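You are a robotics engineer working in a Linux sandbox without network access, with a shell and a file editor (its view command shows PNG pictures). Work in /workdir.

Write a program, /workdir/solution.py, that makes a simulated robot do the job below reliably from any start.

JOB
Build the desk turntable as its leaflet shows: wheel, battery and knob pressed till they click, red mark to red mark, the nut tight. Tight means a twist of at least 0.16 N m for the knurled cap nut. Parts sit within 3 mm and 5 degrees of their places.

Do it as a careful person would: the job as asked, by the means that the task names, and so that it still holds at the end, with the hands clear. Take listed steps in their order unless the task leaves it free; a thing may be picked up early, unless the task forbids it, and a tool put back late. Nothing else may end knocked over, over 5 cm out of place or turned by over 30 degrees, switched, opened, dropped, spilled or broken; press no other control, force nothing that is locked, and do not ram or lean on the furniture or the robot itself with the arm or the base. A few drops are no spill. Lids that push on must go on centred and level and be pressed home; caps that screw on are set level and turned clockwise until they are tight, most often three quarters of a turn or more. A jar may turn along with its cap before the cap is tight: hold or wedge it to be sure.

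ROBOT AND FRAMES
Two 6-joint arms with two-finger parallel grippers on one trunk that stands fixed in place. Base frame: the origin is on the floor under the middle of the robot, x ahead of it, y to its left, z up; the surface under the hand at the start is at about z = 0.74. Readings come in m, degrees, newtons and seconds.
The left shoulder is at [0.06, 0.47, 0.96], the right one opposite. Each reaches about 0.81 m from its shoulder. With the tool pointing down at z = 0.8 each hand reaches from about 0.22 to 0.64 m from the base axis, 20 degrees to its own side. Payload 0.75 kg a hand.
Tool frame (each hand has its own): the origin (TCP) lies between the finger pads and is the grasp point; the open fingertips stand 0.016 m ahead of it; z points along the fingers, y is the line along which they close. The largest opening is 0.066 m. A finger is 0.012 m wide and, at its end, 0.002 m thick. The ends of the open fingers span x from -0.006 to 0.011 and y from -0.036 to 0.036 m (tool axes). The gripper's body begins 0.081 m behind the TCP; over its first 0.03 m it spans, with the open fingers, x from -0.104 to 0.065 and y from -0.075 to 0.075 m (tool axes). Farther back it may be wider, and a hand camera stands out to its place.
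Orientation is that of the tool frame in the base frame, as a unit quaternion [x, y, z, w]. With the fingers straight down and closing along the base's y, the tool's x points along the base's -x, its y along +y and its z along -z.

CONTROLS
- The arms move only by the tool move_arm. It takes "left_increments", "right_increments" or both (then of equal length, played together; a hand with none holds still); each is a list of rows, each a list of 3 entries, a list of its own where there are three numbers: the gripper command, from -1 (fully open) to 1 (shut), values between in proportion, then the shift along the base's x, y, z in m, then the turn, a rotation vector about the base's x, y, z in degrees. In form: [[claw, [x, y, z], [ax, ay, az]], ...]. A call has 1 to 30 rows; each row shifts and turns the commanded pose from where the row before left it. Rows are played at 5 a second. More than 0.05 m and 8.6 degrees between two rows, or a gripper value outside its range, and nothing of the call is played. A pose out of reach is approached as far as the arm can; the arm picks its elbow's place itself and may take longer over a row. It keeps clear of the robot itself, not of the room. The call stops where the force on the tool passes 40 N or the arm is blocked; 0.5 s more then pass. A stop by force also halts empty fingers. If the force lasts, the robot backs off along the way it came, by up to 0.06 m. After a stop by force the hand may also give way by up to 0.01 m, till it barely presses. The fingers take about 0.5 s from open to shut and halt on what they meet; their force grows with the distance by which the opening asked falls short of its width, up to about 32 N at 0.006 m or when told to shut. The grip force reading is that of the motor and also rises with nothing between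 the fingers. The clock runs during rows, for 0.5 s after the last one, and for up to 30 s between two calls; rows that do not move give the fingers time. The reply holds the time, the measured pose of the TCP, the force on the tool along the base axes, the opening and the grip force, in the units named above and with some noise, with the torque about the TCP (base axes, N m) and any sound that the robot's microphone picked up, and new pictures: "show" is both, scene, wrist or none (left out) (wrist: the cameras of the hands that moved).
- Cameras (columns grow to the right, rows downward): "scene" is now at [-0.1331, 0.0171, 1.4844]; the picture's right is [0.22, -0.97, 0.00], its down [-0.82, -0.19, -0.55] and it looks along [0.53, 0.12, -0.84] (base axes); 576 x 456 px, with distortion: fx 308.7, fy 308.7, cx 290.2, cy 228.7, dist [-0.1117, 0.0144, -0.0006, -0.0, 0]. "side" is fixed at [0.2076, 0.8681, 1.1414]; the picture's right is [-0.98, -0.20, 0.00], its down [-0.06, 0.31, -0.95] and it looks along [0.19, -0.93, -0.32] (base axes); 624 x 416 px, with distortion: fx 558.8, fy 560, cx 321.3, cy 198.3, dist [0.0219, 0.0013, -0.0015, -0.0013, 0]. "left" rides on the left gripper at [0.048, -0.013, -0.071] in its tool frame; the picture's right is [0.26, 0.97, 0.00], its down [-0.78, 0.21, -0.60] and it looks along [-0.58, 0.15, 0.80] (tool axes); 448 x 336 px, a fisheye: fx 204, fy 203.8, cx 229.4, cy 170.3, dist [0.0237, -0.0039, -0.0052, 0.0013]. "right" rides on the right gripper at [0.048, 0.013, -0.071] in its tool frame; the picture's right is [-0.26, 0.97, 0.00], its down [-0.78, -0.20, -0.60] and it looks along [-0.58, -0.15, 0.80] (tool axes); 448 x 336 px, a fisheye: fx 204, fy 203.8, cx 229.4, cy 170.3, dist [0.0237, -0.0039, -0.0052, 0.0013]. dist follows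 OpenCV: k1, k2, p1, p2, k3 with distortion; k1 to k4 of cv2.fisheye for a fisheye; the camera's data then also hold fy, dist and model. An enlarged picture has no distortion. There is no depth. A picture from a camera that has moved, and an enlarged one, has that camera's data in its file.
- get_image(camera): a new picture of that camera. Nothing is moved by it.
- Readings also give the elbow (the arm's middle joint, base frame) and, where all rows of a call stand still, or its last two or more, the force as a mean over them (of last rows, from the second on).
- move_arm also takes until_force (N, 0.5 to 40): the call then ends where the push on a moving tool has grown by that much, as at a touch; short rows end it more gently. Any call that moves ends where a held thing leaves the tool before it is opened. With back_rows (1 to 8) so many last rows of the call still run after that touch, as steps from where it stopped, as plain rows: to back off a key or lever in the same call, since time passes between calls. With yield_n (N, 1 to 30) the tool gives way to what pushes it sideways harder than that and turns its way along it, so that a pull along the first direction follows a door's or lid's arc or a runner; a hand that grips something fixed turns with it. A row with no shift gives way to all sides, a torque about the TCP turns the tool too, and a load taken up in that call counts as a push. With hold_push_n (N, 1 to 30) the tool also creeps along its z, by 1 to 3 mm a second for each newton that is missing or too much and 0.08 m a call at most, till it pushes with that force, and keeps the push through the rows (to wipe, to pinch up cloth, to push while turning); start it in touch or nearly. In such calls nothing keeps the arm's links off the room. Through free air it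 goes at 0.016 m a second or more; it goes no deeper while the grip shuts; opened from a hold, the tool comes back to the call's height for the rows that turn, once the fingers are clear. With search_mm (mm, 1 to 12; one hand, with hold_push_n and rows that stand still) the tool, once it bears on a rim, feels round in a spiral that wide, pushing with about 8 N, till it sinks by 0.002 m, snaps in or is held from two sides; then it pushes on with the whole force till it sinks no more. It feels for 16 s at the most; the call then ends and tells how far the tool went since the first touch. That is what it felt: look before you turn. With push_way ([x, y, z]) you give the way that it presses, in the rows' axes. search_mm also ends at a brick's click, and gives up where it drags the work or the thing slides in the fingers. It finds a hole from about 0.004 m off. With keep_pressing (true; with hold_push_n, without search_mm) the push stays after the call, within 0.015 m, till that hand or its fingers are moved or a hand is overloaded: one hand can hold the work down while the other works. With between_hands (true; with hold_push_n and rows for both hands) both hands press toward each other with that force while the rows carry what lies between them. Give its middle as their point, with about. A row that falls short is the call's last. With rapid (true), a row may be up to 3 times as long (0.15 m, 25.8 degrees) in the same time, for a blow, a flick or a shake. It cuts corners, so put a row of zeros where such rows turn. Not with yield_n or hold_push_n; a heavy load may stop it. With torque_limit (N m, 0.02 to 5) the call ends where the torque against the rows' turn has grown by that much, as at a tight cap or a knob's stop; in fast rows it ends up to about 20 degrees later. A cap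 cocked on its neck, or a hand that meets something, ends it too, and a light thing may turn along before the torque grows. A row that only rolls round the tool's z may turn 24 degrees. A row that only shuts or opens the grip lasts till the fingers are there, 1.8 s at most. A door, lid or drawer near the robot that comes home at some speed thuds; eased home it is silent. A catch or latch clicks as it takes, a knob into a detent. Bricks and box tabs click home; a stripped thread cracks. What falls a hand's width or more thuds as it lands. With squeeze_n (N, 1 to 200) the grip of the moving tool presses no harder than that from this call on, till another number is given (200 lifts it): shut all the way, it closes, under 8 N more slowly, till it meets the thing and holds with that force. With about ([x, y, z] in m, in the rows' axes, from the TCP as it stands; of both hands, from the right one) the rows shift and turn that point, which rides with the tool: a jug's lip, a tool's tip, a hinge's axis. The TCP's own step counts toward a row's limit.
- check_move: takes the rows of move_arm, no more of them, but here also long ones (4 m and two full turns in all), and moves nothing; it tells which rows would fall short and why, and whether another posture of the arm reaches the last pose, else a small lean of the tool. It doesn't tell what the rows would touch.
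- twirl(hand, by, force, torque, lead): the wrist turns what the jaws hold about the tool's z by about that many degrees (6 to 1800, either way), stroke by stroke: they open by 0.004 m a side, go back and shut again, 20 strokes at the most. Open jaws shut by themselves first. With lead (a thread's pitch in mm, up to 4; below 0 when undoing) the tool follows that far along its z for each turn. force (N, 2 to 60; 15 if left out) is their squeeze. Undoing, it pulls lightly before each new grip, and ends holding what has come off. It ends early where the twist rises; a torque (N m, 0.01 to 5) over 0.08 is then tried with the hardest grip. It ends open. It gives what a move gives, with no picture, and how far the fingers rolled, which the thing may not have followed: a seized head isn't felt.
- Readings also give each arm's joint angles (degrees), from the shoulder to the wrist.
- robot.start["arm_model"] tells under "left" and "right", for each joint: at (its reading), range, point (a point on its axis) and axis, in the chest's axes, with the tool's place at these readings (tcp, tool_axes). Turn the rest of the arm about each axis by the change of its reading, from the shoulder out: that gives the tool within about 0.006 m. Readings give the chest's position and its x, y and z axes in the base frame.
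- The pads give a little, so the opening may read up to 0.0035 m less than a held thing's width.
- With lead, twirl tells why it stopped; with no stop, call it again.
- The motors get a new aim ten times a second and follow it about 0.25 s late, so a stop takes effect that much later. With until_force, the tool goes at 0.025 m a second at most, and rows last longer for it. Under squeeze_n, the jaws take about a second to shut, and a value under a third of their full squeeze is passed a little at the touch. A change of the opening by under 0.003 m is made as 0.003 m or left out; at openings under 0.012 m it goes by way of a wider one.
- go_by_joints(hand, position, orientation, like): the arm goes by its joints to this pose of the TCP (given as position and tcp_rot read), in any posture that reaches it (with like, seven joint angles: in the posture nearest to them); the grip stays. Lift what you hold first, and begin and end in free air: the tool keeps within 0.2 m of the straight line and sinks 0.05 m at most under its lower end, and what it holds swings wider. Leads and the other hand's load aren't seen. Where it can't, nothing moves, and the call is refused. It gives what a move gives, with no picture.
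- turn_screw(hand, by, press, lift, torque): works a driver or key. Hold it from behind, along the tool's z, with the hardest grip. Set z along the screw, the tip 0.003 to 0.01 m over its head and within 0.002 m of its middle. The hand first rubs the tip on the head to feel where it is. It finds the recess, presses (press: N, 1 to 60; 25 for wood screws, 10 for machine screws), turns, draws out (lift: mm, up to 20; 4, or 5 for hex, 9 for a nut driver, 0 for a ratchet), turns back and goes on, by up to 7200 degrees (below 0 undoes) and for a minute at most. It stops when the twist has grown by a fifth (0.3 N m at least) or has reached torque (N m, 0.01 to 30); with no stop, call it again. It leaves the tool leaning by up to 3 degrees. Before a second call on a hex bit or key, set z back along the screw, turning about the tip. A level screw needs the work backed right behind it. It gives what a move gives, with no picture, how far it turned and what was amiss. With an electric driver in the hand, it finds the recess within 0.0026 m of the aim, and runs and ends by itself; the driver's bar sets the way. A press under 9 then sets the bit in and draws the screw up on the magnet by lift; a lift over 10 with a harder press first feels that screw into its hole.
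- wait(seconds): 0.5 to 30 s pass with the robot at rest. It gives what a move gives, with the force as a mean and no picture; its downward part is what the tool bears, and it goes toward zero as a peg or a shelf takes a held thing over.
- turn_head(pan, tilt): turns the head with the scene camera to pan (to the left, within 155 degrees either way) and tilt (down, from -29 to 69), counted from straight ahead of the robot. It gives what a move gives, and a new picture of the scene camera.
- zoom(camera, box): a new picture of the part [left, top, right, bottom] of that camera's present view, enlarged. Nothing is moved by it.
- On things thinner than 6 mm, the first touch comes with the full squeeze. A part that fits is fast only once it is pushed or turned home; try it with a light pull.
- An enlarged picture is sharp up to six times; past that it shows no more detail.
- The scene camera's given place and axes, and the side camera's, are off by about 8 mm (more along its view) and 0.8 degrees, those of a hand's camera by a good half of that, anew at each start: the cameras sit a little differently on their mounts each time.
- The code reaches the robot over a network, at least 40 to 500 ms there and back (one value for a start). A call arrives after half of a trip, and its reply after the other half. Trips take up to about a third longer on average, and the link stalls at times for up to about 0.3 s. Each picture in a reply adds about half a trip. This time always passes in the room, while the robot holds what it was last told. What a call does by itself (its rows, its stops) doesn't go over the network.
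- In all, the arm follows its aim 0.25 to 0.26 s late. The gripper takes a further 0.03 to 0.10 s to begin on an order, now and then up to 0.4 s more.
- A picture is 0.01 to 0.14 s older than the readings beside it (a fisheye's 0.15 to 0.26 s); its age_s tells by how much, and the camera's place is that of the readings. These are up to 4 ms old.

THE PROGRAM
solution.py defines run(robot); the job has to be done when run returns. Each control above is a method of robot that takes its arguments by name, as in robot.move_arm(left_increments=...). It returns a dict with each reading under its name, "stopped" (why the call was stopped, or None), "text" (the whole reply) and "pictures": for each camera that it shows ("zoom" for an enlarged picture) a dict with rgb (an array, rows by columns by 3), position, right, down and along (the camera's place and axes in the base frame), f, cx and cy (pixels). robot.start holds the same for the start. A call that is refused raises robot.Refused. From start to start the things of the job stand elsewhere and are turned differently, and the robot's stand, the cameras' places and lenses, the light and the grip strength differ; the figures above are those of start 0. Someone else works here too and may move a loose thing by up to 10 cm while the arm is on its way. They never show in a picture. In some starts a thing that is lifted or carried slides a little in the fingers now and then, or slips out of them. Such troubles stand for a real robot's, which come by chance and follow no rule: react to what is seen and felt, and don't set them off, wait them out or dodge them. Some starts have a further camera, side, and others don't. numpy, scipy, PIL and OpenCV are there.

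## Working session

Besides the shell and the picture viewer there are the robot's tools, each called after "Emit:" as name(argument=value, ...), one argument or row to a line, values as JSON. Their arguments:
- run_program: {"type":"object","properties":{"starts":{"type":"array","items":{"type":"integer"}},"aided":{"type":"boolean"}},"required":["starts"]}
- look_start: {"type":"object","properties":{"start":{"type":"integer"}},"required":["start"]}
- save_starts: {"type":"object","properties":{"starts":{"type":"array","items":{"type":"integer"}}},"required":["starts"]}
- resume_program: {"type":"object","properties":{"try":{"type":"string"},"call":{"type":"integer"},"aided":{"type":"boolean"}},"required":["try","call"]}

Start 0 reads:
time_s: 0.0
left_position: [0.3121, 0.1667, 1.0917]
left_tcp_rot: [0.001, 1.0, 0.004, -0.004]
left_wrist_force: [0.2, 0.6, -0.1]
left_wrist_torque: [0.02, 0.01, -0.03]
left_gripper_width: 0.066
left_grasp_force: 0.1
left_joint angles: [50.2, 7.8, 0.0, 74.0, 0.1, 98.8, 50.1]
left_elbow: [0.124, 0.393, 1.2489]
right_position: [0.3312, -0.1244, 1.027]
right_tcp_rot: [0.0, 1.0, -0.005, -0.003]
right_wrist_force: [-0.1, 0.2, -0.2]
right_wrist_torque: [0.0, 0.03, -0.02]
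right_gripper_width: 0.066
right_grasp_force: 0.1
right_joint angles: [51.9, 16.4, 0.0, 74.4, -0.1, 89.9, 51.8]
right_elbow: [0.148, -0.358, 1.231]
chest position: [0.0001, 0.0, 0.9601]
chest axes: [[1.0, 0.0, 0.0], [0.0, 1.0, 0.0], [0.0, 0.0, 1.0]]
head pan, tilt: [13.0, 56.9]
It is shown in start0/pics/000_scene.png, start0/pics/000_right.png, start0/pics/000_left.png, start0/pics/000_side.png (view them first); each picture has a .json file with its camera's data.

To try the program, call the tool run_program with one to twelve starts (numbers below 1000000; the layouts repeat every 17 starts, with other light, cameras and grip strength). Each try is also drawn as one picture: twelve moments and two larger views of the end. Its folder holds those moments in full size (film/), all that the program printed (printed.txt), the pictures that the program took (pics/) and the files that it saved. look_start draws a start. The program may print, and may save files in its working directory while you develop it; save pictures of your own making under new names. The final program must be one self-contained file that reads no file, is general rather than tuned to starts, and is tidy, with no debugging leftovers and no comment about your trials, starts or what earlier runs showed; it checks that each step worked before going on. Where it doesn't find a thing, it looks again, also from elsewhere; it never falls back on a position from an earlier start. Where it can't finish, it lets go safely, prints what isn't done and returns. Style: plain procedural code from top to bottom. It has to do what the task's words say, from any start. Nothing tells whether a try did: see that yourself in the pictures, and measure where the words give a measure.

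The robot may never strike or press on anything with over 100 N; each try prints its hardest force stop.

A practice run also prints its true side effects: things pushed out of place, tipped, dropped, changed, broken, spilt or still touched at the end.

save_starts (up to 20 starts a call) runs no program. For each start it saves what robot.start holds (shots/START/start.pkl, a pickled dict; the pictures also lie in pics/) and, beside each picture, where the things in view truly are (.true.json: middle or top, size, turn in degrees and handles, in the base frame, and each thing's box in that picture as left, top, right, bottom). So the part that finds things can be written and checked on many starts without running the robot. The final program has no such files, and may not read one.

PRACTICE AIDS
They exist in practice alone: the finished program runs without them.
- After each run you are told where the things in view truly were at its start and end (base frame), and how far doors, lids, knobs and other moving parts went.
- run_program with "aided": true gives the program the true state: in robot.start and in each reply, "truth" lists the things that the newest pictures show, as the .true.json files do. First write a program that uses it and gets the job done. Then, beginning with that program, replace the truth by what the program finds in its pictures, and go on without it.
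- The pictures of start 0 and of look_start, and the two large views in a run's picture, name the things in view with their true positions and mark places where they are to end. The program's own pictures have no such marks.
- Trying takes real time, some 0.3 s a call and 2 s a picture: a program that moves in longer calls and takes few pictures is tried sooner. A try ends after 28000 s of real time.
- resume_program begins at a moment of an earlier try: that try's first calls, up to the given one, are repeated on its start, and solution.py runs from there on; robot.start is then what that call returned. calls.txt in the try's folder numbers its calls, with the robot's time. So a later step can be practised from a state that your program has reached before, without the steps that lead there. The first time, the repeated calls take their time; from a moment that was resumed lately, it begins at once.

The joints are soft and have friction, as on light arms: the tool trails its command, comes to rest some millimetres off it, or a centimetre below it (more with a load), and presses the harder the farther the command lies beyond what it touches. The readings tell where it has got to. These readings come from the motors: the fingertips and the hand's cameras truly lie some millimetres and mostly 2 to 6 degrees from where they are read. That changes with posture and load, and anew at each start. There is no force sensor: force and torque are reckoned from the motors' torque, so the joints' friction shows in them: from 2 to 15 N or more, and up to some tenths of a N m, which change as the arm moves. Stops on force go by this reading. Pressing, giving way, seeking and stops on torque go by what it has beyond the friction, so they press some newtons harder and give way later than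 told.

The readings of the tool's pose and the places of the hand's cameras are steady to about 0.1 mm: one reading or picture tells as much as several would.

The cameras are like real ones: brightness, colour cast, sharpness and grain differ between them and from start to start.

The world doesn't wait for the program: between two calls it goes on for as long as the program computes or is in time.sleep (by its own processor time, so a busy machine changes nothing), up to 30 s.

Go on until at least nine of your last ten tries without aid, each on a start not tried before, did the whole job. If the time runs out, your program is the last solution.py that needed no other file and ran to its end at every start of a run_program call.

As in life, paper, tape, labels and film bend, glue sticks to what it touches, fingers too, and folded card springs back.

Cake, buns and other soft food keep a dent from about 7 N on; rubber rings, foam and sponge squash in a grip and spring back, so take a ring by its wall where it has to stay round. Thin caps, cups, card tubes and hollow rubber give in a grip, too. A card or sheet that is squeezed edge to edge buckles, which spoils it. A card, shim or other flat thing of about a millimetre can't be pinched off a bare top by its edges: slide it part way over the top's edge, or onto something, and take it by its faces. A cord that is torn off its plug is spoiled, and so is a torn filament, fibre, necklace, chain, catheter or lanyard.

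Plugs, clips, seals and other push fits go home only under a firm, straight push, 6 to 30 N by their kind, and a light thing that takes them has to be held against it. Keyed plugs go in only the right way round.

```bash
cd /workdir; ls -laR . | head -50; nproc; free -g; python3 --version; pip list 2>/dev/null
```

```text
.:
total 16
drwxr-xr-x  4 agent agent 4096 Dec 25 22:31 .
drwxr-xr-x 22 root  root  4096 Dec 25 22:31 ..
drwxr-xr-x  2 agent agent 4096 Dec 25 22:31 pics
drwxr-xr-x  3 agent agent 4096 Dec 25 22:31 start0

./pics:
total 8
drwxr-xr-x 2 agent agent 4096 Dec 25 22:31 .
drwxr-xr-x 4 agent agent 4096 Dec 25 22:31 ..

./start0:
total 12
drwxr-xr-x 3 agent agent 4096 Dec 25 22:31 .
drwxr-xr-x 4 agent agent 4096 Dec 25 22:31 ..
drwxr-xr-x 2 agent agent 4096 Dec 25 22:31 pics

./start0/pics:
total 1296
drwxr-xr-x 2 agent agent   4096 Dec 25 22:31 .
drwxr-xr-x 3 agent agent   4096 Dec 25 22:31 ..
-rw-r--r-- 1 agent agent    274 Jan  1  1970 000_left.json
-rw-r--r-- 1 agent agent 268651 Jan  1  1970 000_left.png
-rw-r--r-- 1 agent agent    277 Jan  1  1970 000_right.json
-rw-r--r-- 1 agent agent 262081 Jan  1  1970 000_right.png
-rw-r--r-- 1 agent agent    275 Jan  1  1970 000_scene.json
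-rw-r--r-- 1 agent agent 366684 Jan  1  1970 000_scene.png
-rw-r--r-- 1 agent agent    276 Jan  1  1970 000_side.json
-rw-r--r-- 1 agent agent 400180 Jan  1  1970 000_side.png
2
               total        used        free      shared  buff/cache   available
Mem:               3           0           3           0           0           3
Swap:              0           0           0
Python 3.13.15
```

View /workdir/start0/pics/000_scene.png

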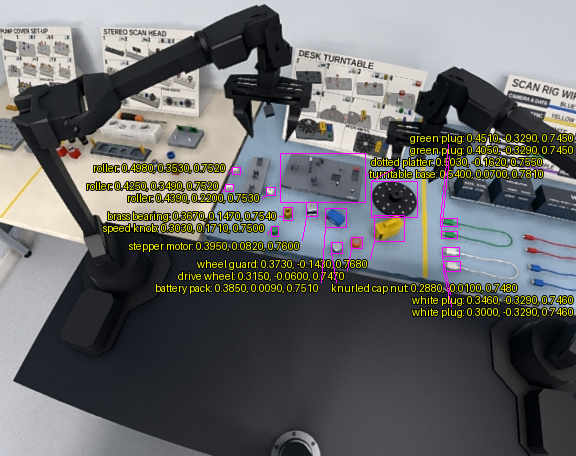

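View /workdir/start0/pics/000_right.png

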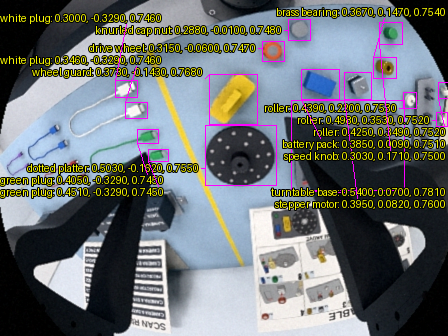

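View /workdir/start0/pics/000_left.png

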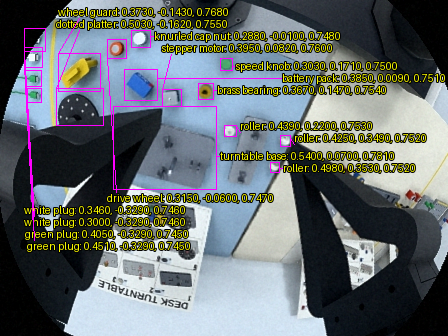

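View /workdir/start0/pics/000_side.png

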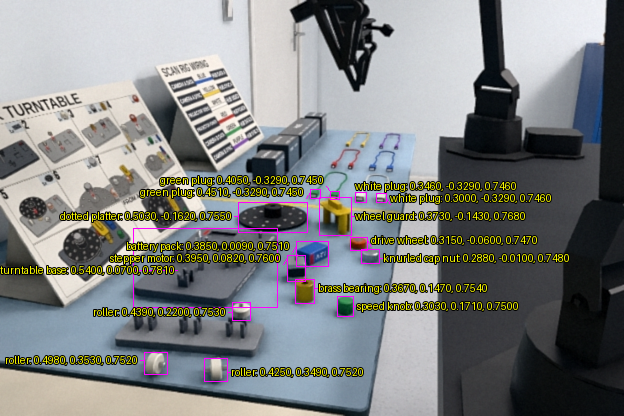

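Emit:
save_starts(
  starts=[0,1,2,3,4,5,6,7,8,9,10,11,12,13,14,15,16],
)

```text
shots/0: start.pkl, pics/000_scene.true.json, pics/000_right.true.json, pics/000_left.true.json, pics/000_side.true.json
shots/1: start.pkl, pics/000_scene.true.json, pics/000_right.true.json, pics/000_left.true.json, pics/000_side.true.json
shots/2: start.pkl, pics/000_scene.true.json, pics/000_right.true.json, pics/000_left.true.json, pics/000_side.true.json
shots/3: start.pkl, pics/000_scene.true.json, pics/000_right.true.json, pics/000_left.true.json, pics/000_side.true.json
shots/4: start.pkl, pics/000_scene.true.json, pics/000_right.true.json, pics/000_left.true.json, pics/000_side.true.json
shots/5: start.pkl, pics/000_scene.true.json, pics/000_right.true.json, pics/000_left.true.json, pics/000_side.true.json
shots/6: start.pkl, pics/000_scene.true.json, pics/000_right.true.json, pics/000_left.true.json, pics/000_side.true.json
shots/7: start.pkl, pics/000_scene.true.json, pics/000_right.true.json, pics/000_left.true.json, pics/000_side.true.json
shots/8: start.pkl, pics/000_scene.true.json, pics/000_right.true.json, pics/000_left.true.json, pics/000_side.true.json
shots/9: start.pkl, pics/000_scene.true.json, pics/000_right.true.json, pics/000_left.true.json, pics/000_side.true.json
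shots/10: start.pkl, pics/000_scene.true.json, pics/000_right.true.json, pics/000_left.true.json, pics/000_side.true.json
shots/11: start.pkl, pics/000_scene.true.json, pics/000_right.true.json, pics/000_left.true.json, pics/000_side.true.json
shots/12: start.pkl, pics/000_scene.true.json, pics/000_right.true.json, pics/000_left.true.json, pics/000_side.true.json
shots/13: start.pkl, pics/000_scene.true.json, pics/000_right.true.json, pics/000_left.true.json, pics/000_side.true.json
shots/14: start.pkl, pics/000_scene.true.json, pics/000_right.true.json, pics/000_left.true.json, pics/000_side.true.json
shots/15: start.pkl, pics/000_scene.true.json, pics/000_right.true.json, pics/000_left.true.json, pics/000_side.true.json
shots/16: start.pkl, pics/000_scene.true.json, pics/000_right.true.json, pics/000_left.true.json, pics/000_side.true.json
```

```bash
cd /workdir; ls shots/0 shots/0/pics; cat shots/0/pics/000_scene.true.json; echo; python3 -c "
import pickle
s=pickle.load(open('shots/0/start.pkl','rb'))
for k,v in s.items():
    if k=='pictures':
        for c,p in v.items(): print(c,{a:(b if a!='rgb' else b.shape) for a,b in p.items()})
    else: print(k,':',v)
"
```

```text
shots/0:
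pics
start.pkl

shots/0/pics:
000_left.json
000_left.png
000_left.true.json
000_right.json
000_right.png
000_right.true.json
000_scene.json
000_scene.png
000_scene.true.json
000_side.json
000_side.png
000_side.true.json
{"time_s": 0.0, "things": [{"name": "turntable base", "centre": [0.54, 0.07, 0.781], "size": [0.25, 0.15, 0.081], "yaw": -92.0, "tilt": 0, "foot_top_z": [0.74, 0.821], "box": [280, 153, 365, 202]}, {"name": "roller", "centre": [0.498, 0.353, 0.752], "size": [0.026, 0.024, 0.024], "yaw": -3.0, "tilt": 0, "foot_top_z": [0.74, 0.764], "box": [232, 167, 240, 174]}, {"name": "roller", "centre": [0.425, 0.349, 0.752], "size": [0.026, 0.024, 0.024], "yaw": 26.0, "tilt": 0, "foot_top_z": [0.74, 0.764], "box": [225, 184, 233, 191]}, {"name": "roller", "centre": [0.439, 0.22, 0.753], "size": [0.026, 0.024, 0.024], "yaw": 10.0, "tilt": 90, "foot_top_z": [0.74, 0.766], "box": [266, 187, 275, 195]}, {"name": "brass bearing", "centre": [0.367, 0.147, 0.754], "size": [0.026, 0.026, 0.027], "yaw": -140.0, "tilt": 0, "foot_top_z": [0.74, 0.767], "box": [283, 207, 292, 220]}, {"name": "stepper motor", "centre": [0.395, 0.082, 0.76], "size": [0.028, 0.028, 0.04], "yaw": -71.0, "tilt": 0, "foot_top_z": [0.74, 0.78], "box": [306, 202, 317, 216]}, {"name": "dotted platter", "centre": [0.503, -0.162, 0.755], "size": [0.14, 0.14, 0.03], "yaw": -92.0, "tilt": 0, "foot_top_z": [0.74, 0.77], "box": [371, 181, 417, 217]}, {"name": "wheel guard", "centre": [0.373, -0.143, 0.768], "size": [0.036, 0.082, 0.056], "yaw": -143.0, "tilt": 0, "foot_top_z": [0.74, 0.796], "box": [374, 215, 404, 241]}, {"name": "drive wheel", "centre": [0.315, -0.06, 0.747], "size": [0.03, 0.03, 0.014], "yaw": 167.0, "tilt": 0, "foot_top_z": [0.74, 0.754], "box": [351, 237, 362, 248]}, {"name": "knurled cap nut",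 "centre": [0.288, -0.01, 0.748], "size": [0.028, 0.028, 0.016], "yaw": 14.0, "tilt": 0, "foot_top_z": [0.74, 0.756], "box": [331, 242, 342, 253]}, {"name": "battery pack", "centre": [0.385, 0.009, 0.751], "size": [0.022, 0.05, 0.03], "yaw": -29.0, "tilt": 90, "foot_top_z": [0.74, 0.762], "box": [325, 208, 346, 227]}, {"name": "speed knob", "centre": [0.303, 0.171, 0.75], "size": [0.022, 0.022, 0.02], "yaw": 161.0, "tilt": 0, "foot_top_z": [0.74, 0.76], "box": [271, 226, 278, 236]}, {"name": "white plug", "centre": [0.346, -0.329, 0.746], "size": [0.02, 0.012, 0.046], "yaw": 0.0, "tilt": 90, "foot_top_z": [0.74, 0.752], "box": [442, 247, 459, 256]}, {"name": "white plug", "centre": [0.3, -0.329, 0.746], "size": [0.02, 0.012, 0.046], "yaw": 0.0, "tilt": 90, "foot_top_z": [0.74, 0.752], "box": [443, 261, 460, 271]}, {"name": "green plug", "centre": [0.405, -0.329, 0.745], "size": [0.017, 0.011, 0.046], "yaw": 0.0, "tilt": 90, "foot_top_z": [0.74, 0.751], "box": [441, 231, 457, 238]}, {"name": "green plug", "centre": [0.451, -0.329, 0.745], "size": [0.017, 0.011, 0.046], "yaw": 0.0, "tilt": 90, "foot_top_z": [0.74, 0.751], "box": [440, 218, 457, 226]}]}
stopped : None
text : time_s: 0.0
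left_position: [0.3121, 0.1667, 1.0917]
left_tcp_rot: [0.001, 1.0, 0.004, -0.004]
left_wrist_force: [0.2, 0.6, -0.1]
left_wrist_torque: [0.02, 0.01, -0.03]
left_gripper_width: 0.066
left_grasp_force: 0.1
left_joint angles: [50.2, 7.8, 0.0, 74.0, 0.1, 98.8, 50.1]
left_elbow: [0.124, 0.393, 1.2489]
right_position: [0.3312, -0.1244, 1.027]
right_tcp_rot: [0.0, 1.0, -0.005, -0.003]
right_wrist_force: [-0.1, 0.2, -0.2]
right_wrist_torque: [0.0, 0.03, -0.02]
right_gripper_width: 0.066
right_grasp_force: 0.1
right_joint angles: [51.9, 16.4, 0.0, 74.4, -0.1, 89.9, 51.8]
right_elbow: [0.148, -0.358, 1.231]
chest position: [0.0001, 0.0, 0.9601]
chest axes: [[1.0, 0.0, 0.0], [0.0, 1.0, 0.0], [0.0, 0.0, 1.0]]
head pan, tilt: [13.0, 56.9]
time_s : 0.0
left_position : [0.3121, 0.1667, 1.0917]
left_tcp_rot : [0.001, 1.0, 0.004, -0.004]
left_wrist_force : [0.2, 0.6, -0.1]
left_wrist_torque : [0.02, 0.01, -0.03]
left_gripper_width : 0.066
left_grasp_force : 0.1
left_joint angles : [50.2, 7.8, 0.0, 74.0, 0.1, 98.8, 50.1]
left_elbow : [0.124, 0.393, 1.2489]
right_position : [0.3312, -0.1244, 1.027]
right_tcp_rot : [0.0, 1.0, -0.005, -0.003]
right_wrist_force : [-0.1, 0.2, -0.2]
right_wrist_torque : [0.0, 0.03, -0.02]
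right_gripper_width : 0.066
right_grasp_force : 0.1
right_joint angles : [51.9, 16.4, 0.0, 74.4, -0.1, 89.9, 51.8]
right_elbow : [0.148, -0.358, 1.231]
chest position : [0.0001, 0.0, 0.9601]
chest axes : [[1.0, 0.0, 0.0], [0.0, 1.0, 0.0], [0.0, 0.0, 1.0]]
head pan, tilt : [13.0, 56.9]
scene {'position': array([-0.1331,  0.0171,  1.4844]), 'right': array([ 0.2248, -0.9744,  0.    ]), 'down': array([-0.8166, -0.1884, -0.5457]), 'along': array([ 0.5317,  0.1227, -0.838 ]), 'f': 308.7, 'cx': 290.2, 'cy': 228.7, 'fy': 308.7, 'dist': array([-0.1117,  0.0144, -0.0006, -0.    ,  0.    ]), 'model': 'radial', 'age_s': 0.088, 'rgb': (456, 576, 3)}
right {'position': array([ 0.2834, -0.1101,  1.0978]), 'right': array([ 0.2564,  0.9665, -0.012 ]), 'down': array([ 0.7803, -0.1996,  0.5928]), 'along': array([ 0.5706, -0.1613, -0.8053]), 'f': 204.0, 'cx': 229.4, 'cy': 170.3, 'fy': 203.8, 'dist': array([ 0.0237, -0.0039, -0.0052,  0.0013]), 'model': 'fisheye', 'age_s': 0.194, 'rgb': (336, 448, 3)}
left {'position': array([0.2645, 0.1537, 1.163 ]), 'right': array([-0.2539,  0.9672,  0.0106]), 'down': array([0.7821, 0.1988, 0.5906]), 'along': array([ 0.5691,  0.1582, -0.8069]), 'f': 204.0, 'cx': 229.4, 'cy': 170.3, 'fy': 203.8, 'dist': array([ 0.0237, -0.0039, -0.0052,  0.0013]), 'model': 'fisheye', 'age_s': 0.188, 'rgb': (336, 448, 3)}
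side {'position': array([0.2076, 0.8681, 1.1414]), 'right': array([-0.9799, -0.1996,  0.    ]), 'down': array([-0.0637,  0.3125, -0.9478]), 'along': array([ 0.1891, -0.9287, -0.319 ]), 'f': 558.8, 'cx': 321.3, 'cy': 198.3, 'fy': 560.0, 'dist': array([ 0.0219,  0.0013, -0.0015, -0.0013,  0.    ]), 'model': 'radial', 'age_s': 0.09, 'rgb': (416, 624, 3)}
arm_model : {'left': {'at': [50.22, 7.83, 0.0, 74.04, 0.1, 98.85, 50.12], 'range': [[-175.0, 175.0], [-104.0, 70.0], [0.0, 0.0], [2.0, 178.0], [-175.0, 175.0], [-105.0, 126.0], [-175.0, 175.0]], 'point': [[0.06, 0.47, -0.048], [0.06, 0.47, 0.0], [0.06, 0.47, 0.0], [0.1239, 0.3933, 0.2891], [0.2506, 0.2411, 0.3174], [0.3139, 0.165, 0.3315], [0.313, 0.1659, 0.2268]], 'axis': [[0.0, 0.0, -1.0], [0.7685, 0.6399, 0.0], [0.0, 0.0, 0.0], [0.7685, 0.6399, 0.0], [-0.6335, 0.7607, -0.1415], [0.7686, 0.6397, -0.0017], [0.0093, -0.0084, 0.9999]], 'slides': [False, False, False, False, False, False, False], 'tcp': [0.3122, 0.1667, 0.1318], 'tool_axes': [[-1.0, 0.0011, 0.0085], [0.0011, 1.0, 0.0084], [-0.0085, 0.0084, -0.9999]]}, 'right': {'at': [51.91, 16.43, 0.0, 74.4, -0.07, 89.91, 51.83], 'range': [[-175.0, 175.0], [-104.0, 70.0], [0.0, 0.0], [2.0, 178.0], [-175.0, 175.0], [-105.0, 126.0], [-175.0, 175.0]], 'point': [[0.06, -0.47, -0.0481], [0.06, -0.47, 0.0], [0.06, -0.47, 0.0], [0.1476, -0.3583, 0.2709], [0.271, -0.2009, 0.268], [0.3326, -0.1222, 0.2666], [0.3319, -0.1233, 0.1619]], 'axis': [[0.0, 0.0, 1.0], [-0.787, 0.6169, 0.0], [0.0, 0.0, 0.0], [-0.787, 0.6169, 0.0], [0.6169, 0.7869, -0.0144], [-0.787, 0.6169, -0.0011], [-0.007, -0.0108, -0.9999]], 'slides': [False, False, False, False, False, False, False], 'tcp': [0.3313, -0.1244, 0.0669], 'tool_axes': [[-1.0, -0.0006, 0.0062], [-0.0006, 0.9999, -0.0108], [-0.0062, -0.0108, -0.9999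]]}}
```

Emit:
look_start(
  start=1,
)

```text
time_s: 0.0
left_position: [0.4157, 0.3066, 1.0021]
left_tcp_rot: [0.0, 1.0, 0.003, -0.004]
left_wrist_force: [-1.1, 1.1, -0.2]
left_wrist_torque: [-0.03, 0.03, -0.02]
left_gripper_width: 0.0661
left_grasp_force: 0.1
left_joint angles: [24.7, 7.4, 0.0, 91.8, 0.0, 81.5, 24.6]
left_elbow: [0.1488, 0.4291, 1.2499]
right_position: [0.2865, -0.0453, 1.0608]
right_tcp_rot: [-0.001, 1.0, -0.006, -0.003]
right_wrist_force: [0.2, 0.6, 0.3]
right_wrist_torque: [0.01, -0.02, -0.01]
right_gripper_width: 0.0661
right_grasp_force: 0.1
right_joint angles: [61.9, 27.2, 0.0, 51.1, 0.0, 102.5, 61.8]
right_elbow: [0.1501, -0.3021, 1.2001]
chest position: [-0.0, 0.0001, 0.9599]
chest axes: [[1.0, 0.0004, 0.0], [-0.0004, 1.0, 0.0], [0.0, 0.0, 1.0]]
head pan, tilt: [2.4, 54.2]
pictures: runs/002_start1/pics/000_scene.png, runs/002_start1/pics/000_right.png, runs/002_start1/pics/000_left.png, runs/002_start1/pics/000_side.png
```

View /workdir/runs/002_start1/pics/000_scene.png

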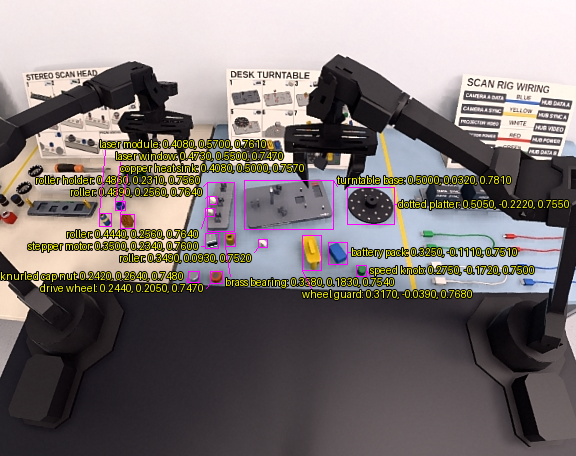

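```bash
cd /workdir; cat > montage.py <<'E'
import sys, numpy as np
from PIL import Image
def montage(files, out, cols=3, scale=1):
    ims=[Image.open(f).convert('RGB') if isinstance(f,str) else f for f in files]
    w=max(i.width for i in ims); h=max(i.height for i in ims)
    rows=(len(ims)+cols-1)//cols
    M=Image.new('RGB',(w*cols,h*rows))
    for k,i in enumerate(ims): M.paste(i,((k%cols)*w,(k//cols)*h))
    if scale!=1: M=M.resize((int(M.width*scale),int(M.height*scale)),Image.LANCZOS)
    M.save(out)
if __name__=='__main__':
    montage(sys.argv[4:],sys.argv[1],int(sys.argv[2]),float(sys.argv[3]))
E
mkdir -p v; python3 montage.py v/a.png 3 1 shots/{0,1,2,3,4,5,6,7,8}/pics/000_scene.png;  python3 montage.py v/b.png 3 1 shots/{9,10,11,12,13,14,15,16}/pics/000_scene.png
python3 - <<'E'
import json,glob
for s in range(17):
    seen={}
    for f in glob.glob(f'/workdir/shots/{s}/pics/*.true.json'):
        for t in json.load(open(f))['things']:
            seen[(t['name'],tuple(t['centre']))]=t
    print('start',s)
    for (n,c),t in sorted(seen.items()):
        if 'plug' in n: continue
        print('   ',n,c,t['size'],t['yaw'],t['tilt'],t['foot_top_z'], {k:v for k,v in t.items() if k not in('name','centre','size','yaw','tilt','foot_top_z','box')} or '')
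    if s>=3: break
E
```

```text
start 0
    battery pack (0.385, 0.009, 0.751) [0.022, 0.05, 0.03] -29.0 90 [0.74, 0.762] 
    brass bearing (0.367, 0.147, 0.754) [0.026, 0.026, 0.027] -140.0 0 [0.74, 0.767] 
    dotted platter (0.503, -0.162, 0.755) [0.14, 0.14, 0.03] -92.0 0 [0.74, 0.77] 
    drive wheel (0.315, -0.06, 0.747) [0.03, 0.03, 0.014] 167.0 0 [0.74, 0.754] 
    knurled cap nut (0.288, -0.01, 0.748) [0.028, 0.028, 0.016] 14.0 0 [0.74, 0.756] 
    roller (0.425, 0.349, 0.752) [0.026, 0.024, 0.024] 26.0 0 [0.74, 0.764] 
    roller (0.439, 0.22, 0.753) [0.026, 0.024, 0.024] 10.0 90 [0.74, 0.766] 
    roller (0.498, 0.353, 0.752) [0.026, 0.024, 0.024] -3.0 0 [0.74, 0.764] 
    speed knob (0.303, 0.171, 0.75) [0.022, 0.022, 0.02] 161.0 0 [0.74, 0.76] 
    stepper motor (0.395, 0.082, 0.76) [0.028, 0.028, 0.04] -71.0 0 [0.74, 0.78] 
    turntable base (0.54, 0.07, 0.781) [0.25, 0.15, 0.081] -92.0 0 [0.74, 0.821] 
    wheel guard (0.373, -0.143, 0.768) [0.036, 0.082, 0.056] -143.0 0 [0.74, 0.796] 
start 1
    battery pack (0.325, -0.111, 0.751) [0.022, 0.05, 0.03] 120.0 90 [0.74, 0.762] 
    brass bearing (0.358, 0.183, 0.754) [0.026, 0.026, 0.027] 6.0 0 [0.74, 0.767] 
    copper heat sink (0.408, 0.5, 0.757) [0.025, 0.025, 0.034] -84.0 0 [0.74, 0.774] 
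    dotted platter (0.505, -0.222, 0.755) [0.14, 0.14, 0.03] -102.0 0 [0.74, 0.77] 
    drive wheel (0.244, 0.205, 0.747) [0.03, 0.03, 0.014] -89.0 0 [0.74, 0.754] 
    knurled cap nut (0.242, 0.264, 0.748) [0.028, 0.028, 0.016] 97.0 0 [0.74, 0.756] 
    laser module (0.408, 0.57, 0.761) [0.02, 0.02, 0.042] -90.0 0 [0.74, 0.782] 
    laser window (0.473, 0.55, 0.747) [0.027, 0.027, 0.015] -90.0 0 [0.74, 0.755] 
    roller (0.349, 0.093, 0.752) [0.026, 0.024, 0.024] 148.0 0 [0.74, 0.764] 
    roller (0.444, 0.256, 0.764) [0.026, 0.024, 0.024] -12.0 0 [0.752, 0.776] 
    roller (0.489, 0.256, 0.764) [0.026, 0.024, 0.024] -30.0 0 [0.752, 0.776] 
    roller holder (0.486, 0.231, 0.756) [0.06, 0.18, 0.032] -88.0 0 [0.74, 0.772] 
    speed knob (0.275, -0.172, 0.75) [0.022, 0.022, 0.02] -175.0 0 [0.74, 0.76] 
    stepper motor (0.35, 0.234, 0.76) [0.028, 0.028, 0.04] -71.0 0 [0.74, 0.78] 
    turntable base (0.5, 0.032, 0.781) [0.25, 0.15, 0.081] -78.0 0 [0.74, 0.821] 
    wheel guard (0.317, -0.039, 0.768) [0.036, 0.082, 0.056] -76.0 0 [0.74, 0.796] 
start 2
    battery pack (0.444, -0.285, 0.751) [0.022, 0.05, 0.03] 27.0 90 [0.74, 0.762] 
    brass bearing (0.374, 0.176, 0.754) [0.026, 0.026, 0.027] 161.0 0 [0.74, 0.767] 
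    dotted platter (0.576, -0.264, 0.755) [0.14, 0.14, 0.03] -81.0 0 [0.74, 0.77] 
    drive wheel (0.35, 0.035, 0.747) [0.03, 0.03, 0.014] 95.0 0 [0.74, 0.754] 
    knurled cap nut (0.3, -0.258, 0.748) [0.028, 0.028, 0.016] -19.0 0 [0.74, 0.756] 
    roller (0.295, 0.096, 0.752) [0.026, 0.024, 0.024] -108.0 0 [0.74, 0.764] 
    roller (0.337, 0.104, 0.752) [0.026, 0.024, 0.024] 78.0 0 [0.74, 0.764] 
    roller (0.54, 0.245, 0.752) [0.026, 0.024, 0.024] 138.0 0 [0.74, 0.764] 
    speed knob (0.379, -0.163, 0.75) [0.022, 0.022, 0.02] -127.0 0 [0.74, 0.76] 
    stepper motor (0.311, 0.219, 0.76) [0.028, 0.028, 0.04] 100.0 0 [0.74, 0.78] 
    turntable base (0.534, -0.006, 0.781) [0.25, 0.15, 0.081] -105.0 0 [0.74, 0.821] 
    wheel guard (0.339, -0.088, 0.768) [0.036, 0.082, 0.056] -102.0 0 [0.74, 0.796] 
start 3
    battery pack (0.302, -0.151, 0.751) [0.022, 0.05, 0.03] 116.0 90 [0.74, 0.762] 
    brass bearing (0.35, 0.39, 0.754) [0.026, 0.026, 0.027] -129.0 0 [0.74, 0.767] 
    dotted platter (0.447, -0.149, 0.755) [0.14, 0.14, 0.03] 161.0 0 [0.74, 0.77] 
    drive wheel (0.245, 0.207, 0.747) [0.03, 0.03, 0.014] -145.0 0 [0.74, 0.754] 
    knurled cap nut (0.269, -0.017, 0.748) [0.028, 0.028, 0.016] 116.0 0 [0.74, 0.756] 
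    roller (0.273, 0.14, 0.752) [0.026, 0.024, 0.024] 128.0 0 [0.74, 0.764] 
    roller (0.34, 0.108, 0.752) [0.026, 0.024, 0.024] -111.0 0 [0.74, 0.764] 
    roller (0.349, 0.27, 0.764) [0.026, 0.024, 0.024] -52.0 11 [0.75, 0.778] 
    speed knob (0.262, -0.086, 0.75) [0.022, 0.022, 0.02] 27.0 0 [0.74, 0.76] 
    stepper motor (0.359, -0.001, 0.76) [0.028, 0.028, 0.04] -82.0 0 [0.74, 0.78] 
    turntable base (0.493, 0.116, 0.781) [0.25, 0.15, 0.081] -92.0 0 [0.74, 0.821] 
    wheel guard (0.325, 0.048, 0.768) [0.036, 0.082, 0.056] -90.0 0 [0.74, 0.796] 
```

```bash
cd /workdir; cat > solution.py <<'E'
import numpy as np
def run(robot):
    def rows(d,n): return [[-1,[x/n for x in d],[0,0,0]] for _ in range(n)]
    r=robot.move_arm(left_increments=rows([-0.02,0.3,0],10), right_increments=rows([-0.02,-0.3,0.05],10), show='both')
    print(r['text'])
    r=robot.turn_head(pan=-2,tilt=45)
    print(r['text'])
    print({k:v for k,v in r['pictures']['scene'].items() if k!='rgb'})
    p=r['pictures']['scene']
    def proj(P):
        d=np.array(P)-p['position']; z=d@p['along']
        return p['cx']+p['f']*(d@p['right'])/z, p['cy']+p['f']*(d@p['down'])/z
    u,v=proj([0.72,-0.02,0.86])
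    print(u,v)
    r=robot.zoom(camera='scene',box=[int(u-90),int(v-70),int(u+90),int(v+70)])
    print(r['text'])
    print({k:(v if k!='rgb' else v.shape) for k,v in r['pictures']['zoom'].items()})
    for du in (-40,40):
        for dv in (-28,28):
            r=robot.zoom(camera='scene',box=[int(u+du-48),int(v+dv-38),int(u+du+48),int(v+dv+38)])
    for P in ([0.54,0.07,0.76],[0.38,0.08,0.76],[0.36,-0.08,0.76],[0.46,0.3,0.76],[0.5,-0.16,0.76]):
        u,v=proj(P)
        r=robot.zoom(camera='scene',box=[int(u-48),int(v-38),int(u+48),int(v+38)])
    print({k:(v if k!='rgb' else v.shape) for k,v in r['pictures']['zoom'].items()})
    print(r['text'])
    print([m for m in dir(robot)])
E
```

```text
(no output)
```

Emit:
run_program(
  starts=[0],
  aided=true,
)

```text
start 0: the program ran to its end; ended at 7 s after 12 calls; force stops 0; side effects: none; picture: runs/003_start0/film.png
truly, at the start (base frame, m): turntable base middle [0.54, 0.07, 0.781], turned -92.0 degrees; roller middle [0.498, 0.353, 0.752], turned -3.0 degrees; roller middle [0.425, 0.349, 0.752], turned 26.0 degrees; roller middle [0.439, 0.22, 0.753], turned 10.0 degrees; brass bearing middle [0.367, 0.147, 0.754], turned -140.0 degrees; stepper motor middle [0.395, 0.082, 0.76], turned -71.0 degrees; dotted platter middle [0.503, -0.162, 0.755], turned -92.0 degrees; wheel guard middle [0.373, -0.143, 0.768], turned -143.0 degrees; drive wheel middle [0.315, -0.06, 0.747], turned 167.0 degrees; knurled cap nut middle [0.288, -0.01, 0.748], turned 14.0 degrees; battery pack middle [0.385, 0.009, 0.751], turned -29.0 degrees; speed knob middle [0.303, 0.171, 0.75], turned 161.0 degrees; white plug middle [0.346, -0.329, 0.746], turned 0.0 degrees; white plug middle [0.3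, -0.329, 0.746], turned 0.0 degrees; green plug middle [0.405, -0.329, 0.745], turned 0.0 degrees; green plug middle [0.451, -0.329, 0.745], turned 0.0 degrees
truly, at the end (base frame, m): turntable base middle [0.54, 0.07, 0.781], turned -92.0 degrees; roller middle [0.498, 0.353, 0.752], turned -3.0 degrees; roller middle [0.425, 0.349, 0.752], turned 26.0 degrees; roller middle [0.439, 0.22, 0.753], turned 10.0 degrees; brass bearing middle [0.367, 0.147, 0.754], turned -140.0 degrees; stepper motor middle [0.395, 0.082, 0.76], turned -71.0 degrees; dotted platter middle [0.503, -0.162, 0.755], turned -92.0 degrees; wheel guard middle [0.373, -0.143, 0.768], turned -143.0 degrees; drive wheel middle [0.315, -0.06, 0.747], turned 167.0 degrees; knurled cap nut middle [0.288, -0.01, 0.748], turned 14.0 degrees; battery pack middle [0.385, 0.009, 0.751], turned -29.0 degrees; speed knob middle [0.303, 0.171, 0.75], turned 161.0 degrees; white lead middle [0.323, -0.444, 0.743]; white plug middle [0.3, -0.329, 0.746], turned 0.0 degrees; white plug middle [0.346, -0.329, 0.746], turned 0.0 degrees; green lead middle [0.428, -0.444, 0.743]
3, 0.3, 93.6, 10.2]
right_elbow: [0.023, -0.4768, 1.264]
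left joints allow a turn about the tool's z of: [170.0, -170.0]
right joints allow a turn about the tool's z of: [160.0, -180.0]
chest position: [0.0001, 0.0, 0.9601]
chest axes: [[1.0, 0.0, 0.0], [0.0, 1.0, 0.0], [0.0, 0.0, 1.0]]
head pan, tilt: [13.0, 56.9]
time_s: 4.2
left_position: [0.295, 0.4681, 1.0942]
left_tcp_rot: [0.0, 1.0, -0.002, -0.008]
left_wrist_force: [5.2, -0.7, 2.4]
left_wrist_torque: [0.11, -0.15, 0.04]
left_gripper_width: 0.066
left_grasp_force: 0.0
left_joint angles: [0.2, -22.5, 0.0, 106.0, 0.2, 97.4, 0.2]
left_elbow: [-0.0, 0.4699, 1.2598]
right_position: [0.3154, -0.4236, 1.0798]
right_tcp_rot: [0.0, 1.0, 0.002, -0.005]
right_wrist_force: [5.3, 1.4, 1.6]
right_wrist_torque: [0.06, -0.22, -0.01]
right_gripper_width: 0.066
right_grasp_force: 0.0
right_joint angles: [10.1, -18.4, 0.0, 105.3, 0.3, 93.6, 10.1]
right_elbow: [0.0221, -0.477, 1.263]
chest position: [0.0001, 0.0, 0.9601]
chest axes: [[1.0, 0.0, 0.0], [0.0, 1.0, 0.0], [0.0, 0.0, 1.0]]
head pan, tilt: [-2.0, 45.0]
{'position': array([-0.1183, -0.003 ,  1.5016]), 'right': array([-0.0342, -0.9994,  0.    ]), 'down': array([-0.7063,  0.0242, -0.7074]), 'along': array([ 0.707 , -0.0242, -0.7068]), 'f': 308.7, 'cx': 290.2, 'cy': 228.7, 'fy': 308.7, 'dist': array([-0.1117,  0.0144, -0.0006, -0.    ,  0.    ]), 'model': 'radial', 'age_s': 0.079}
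286.7548159010273 187.80786581717362
3.12 times; it has an f, cx and cy of its own
{'position': array([-0.1183, -0.003 ,  1.5016]), 'right': array([-0.0344, -0.9994,  0.    ]), 'down': array([-0.7063,  0.0243, -0.7075]), 'along': array([ 0.7071, -0.0243, -0.7067]), 'f': 963.9, 'cx': 301.5, 'cy': 361.3, 'age_s': 0.086, 'rgb': (454, 576, 3)}
{'position': array([-0.1183, -0.003 ,  1.5016]), 'right': array([-0.0344, -0.9994,  0.    ]), 'down': array([-0.7063,  0.0243, -0.7075]), 'along': array([ 0.7071, -0.0243, -0.7067]), 'f': 1818.6, 'cx': 31.6, 'cy': 69.6, 'age_s': 0.073, 'rgb': (454, 576, 3)}
5.89 times; it has an f, cx and cy of its own
['Refused', '__class__', '__delattr__', '__dict__', '__dir__', '__doc__', '__eq__', '__firstlineno__', '__format__', '__ge__', '__getattr__', '__getattribute__', '__getstate__', '__gt__', '__hash__', '__init__', '__init_subclass__', '__le__', '__lt__', '__module__', '__ne__', '__new__', '__reduce__', '__reduce_ex__', '__repr__', '__setattr__', '__sizeof__', '__static_attributes__', '__str__', '__subclasshook__', '__weakref__', '_answer', '_n', 'start']
```

```bash
cd /workdir; ls -R runs/003_start0; cat runs/003_start0/calls.txt; head -30 runs/003_start0/printed.txt
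```

```text
runs/003_start0:
calls.txt
film
film.png
pics
printed.txt
solution.py

runs/003_start0/film:
00_0s.png
01_0s.png
02_3s.png
03_3s.png
04_3s.png
05_3s.png
06_4s.png
07_4s.png
08_4s.png
09_4s.png
10_7s.png
11_7s.png

runs/003_start0/pics:
000_left.json
000_left.png
000_right.json
000_right.png
000_scene.json
000_scene.png
000_side.json
000_side.png
001_left.json
001_left.png
001_right.json
001_right.png
001_scene.json
001_scene.png
002_scene.json
002_scene.png
003_zoom.json
003_zoom.png
004_zoom.json
004_zoom.png
005_zoom.json
005_zoom.png
006_zoom.json
006_zoom.png
007_zoom.json
007_zoom.png
008_zoom.json
008_zoom.png
009_zoom.json
009_zoom.png
010_zoom.json
010_zoom.png
011_zoom.json
011_zoom.png
012_zoom.json
012_zoom.png
1 2.6 s move_arm
2 4.2 s turn_head
3 4.4 s zoom
4 4.7 s zoom
5 4.9 s zoom
6 5.2 s zoom
7 5.4 s zoom
8 5.7 s zoom
9 5.9 s zoom
10 6.2 s zoom
11 6.4 s zoom
12 6.7 s zoom
time_s: 2.6
left_position: [0.2954, 0.4671, 1.0943]
left_tcp_rot: [0.002, 1.0, -0.002, -0.007]
left_wrist_force: [5.7, -0.3, 3.5]
left_wrist_torque: [-0.03, -0.11, 0.0]
left_gripper_width: 0.066
left_grasp_force: 0.0
left_joint angles: [0.5, -22.5, 0.0, 105.9, 0.2, 97.4, 0.4]
left_elbow: [0.0002, 0.4711, 1.26]
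right_position: [0.3159, -0.4223, 1.0798]
right_tcp_rot: [-0.001, 1.0, 0.002, -0.004]
right_wrist_force: [5.8, 1.5, 2.4]
right_wrist_torque: [0.08, -0.15, -0.04]
right_gripper_width: 0.066
right_grasp_force: 0.0
right_joint angles: [10.4, -18.3, 0.0, 105.3, 0.3, 93.6, 10.2]
right_elbow: [0.023, -0.4768, 1.264]
left joints allow a turn about the tool's z of: [170.0, -170.0]
right joints allow a turn about the tool's z of: [160.0, -180.0]
chest position: [0.0001, 0.0, 0.9601]
chest axes: [[1.0, 0.0, 0.0], [0.0, 1.0, 0.0], [0.0, 0.0, 1.0]]
head pan, tilt: [13.0, 56.9]
time_s: 4.2
left_position: [0.295, 0.4681, 1.0942]
left_tcp_rot: [0.0, 1.0, -0.002, -0.008]
left_wrist_force: [5.2, -0.7, 2.4]
left_wrist_torque: [0.11, -0.15, 0.04]
left_gripper_width: 0.066
left_grasp_force: 0.0
left_joint angles: [0.2, -22.5, 0.0, 106.0, 0.2, 97.4, 0.2]
```

View /workdir/runs/003_start0/film.png

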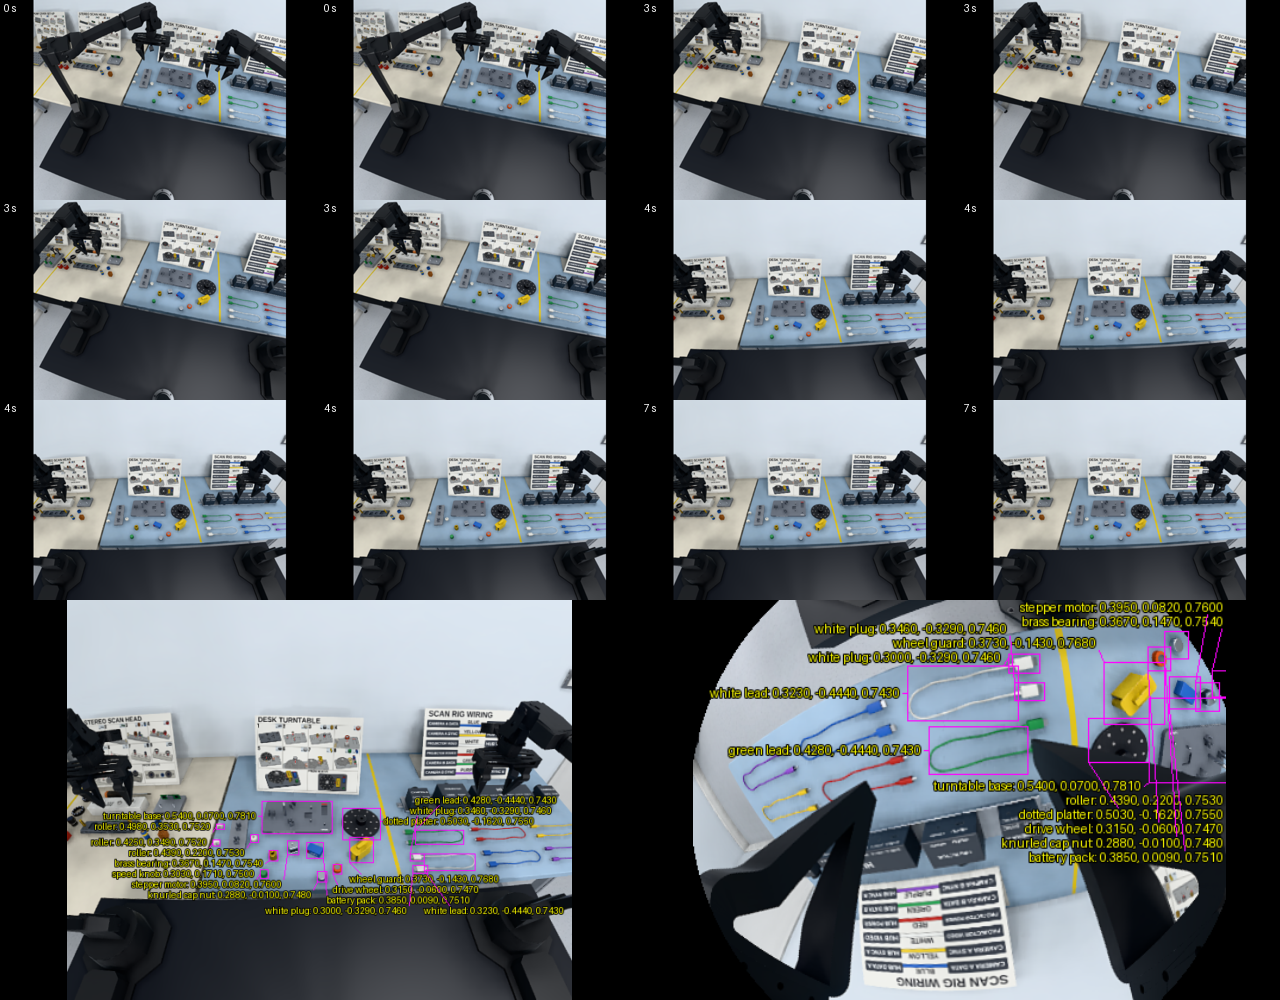

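```bash
cd /workdir; R=runs/003_start0/pics; python3 montage.py v/a.png 2 1.4 $R/004_zoom.png $R/006_zoom.png $R/005_zoom.png $R/007_zoom.png; python3 montage.py v/b.png 3 1.1 $R/{003,008,009,010,011,012}_zoom.png
```

```text
(no output)
```

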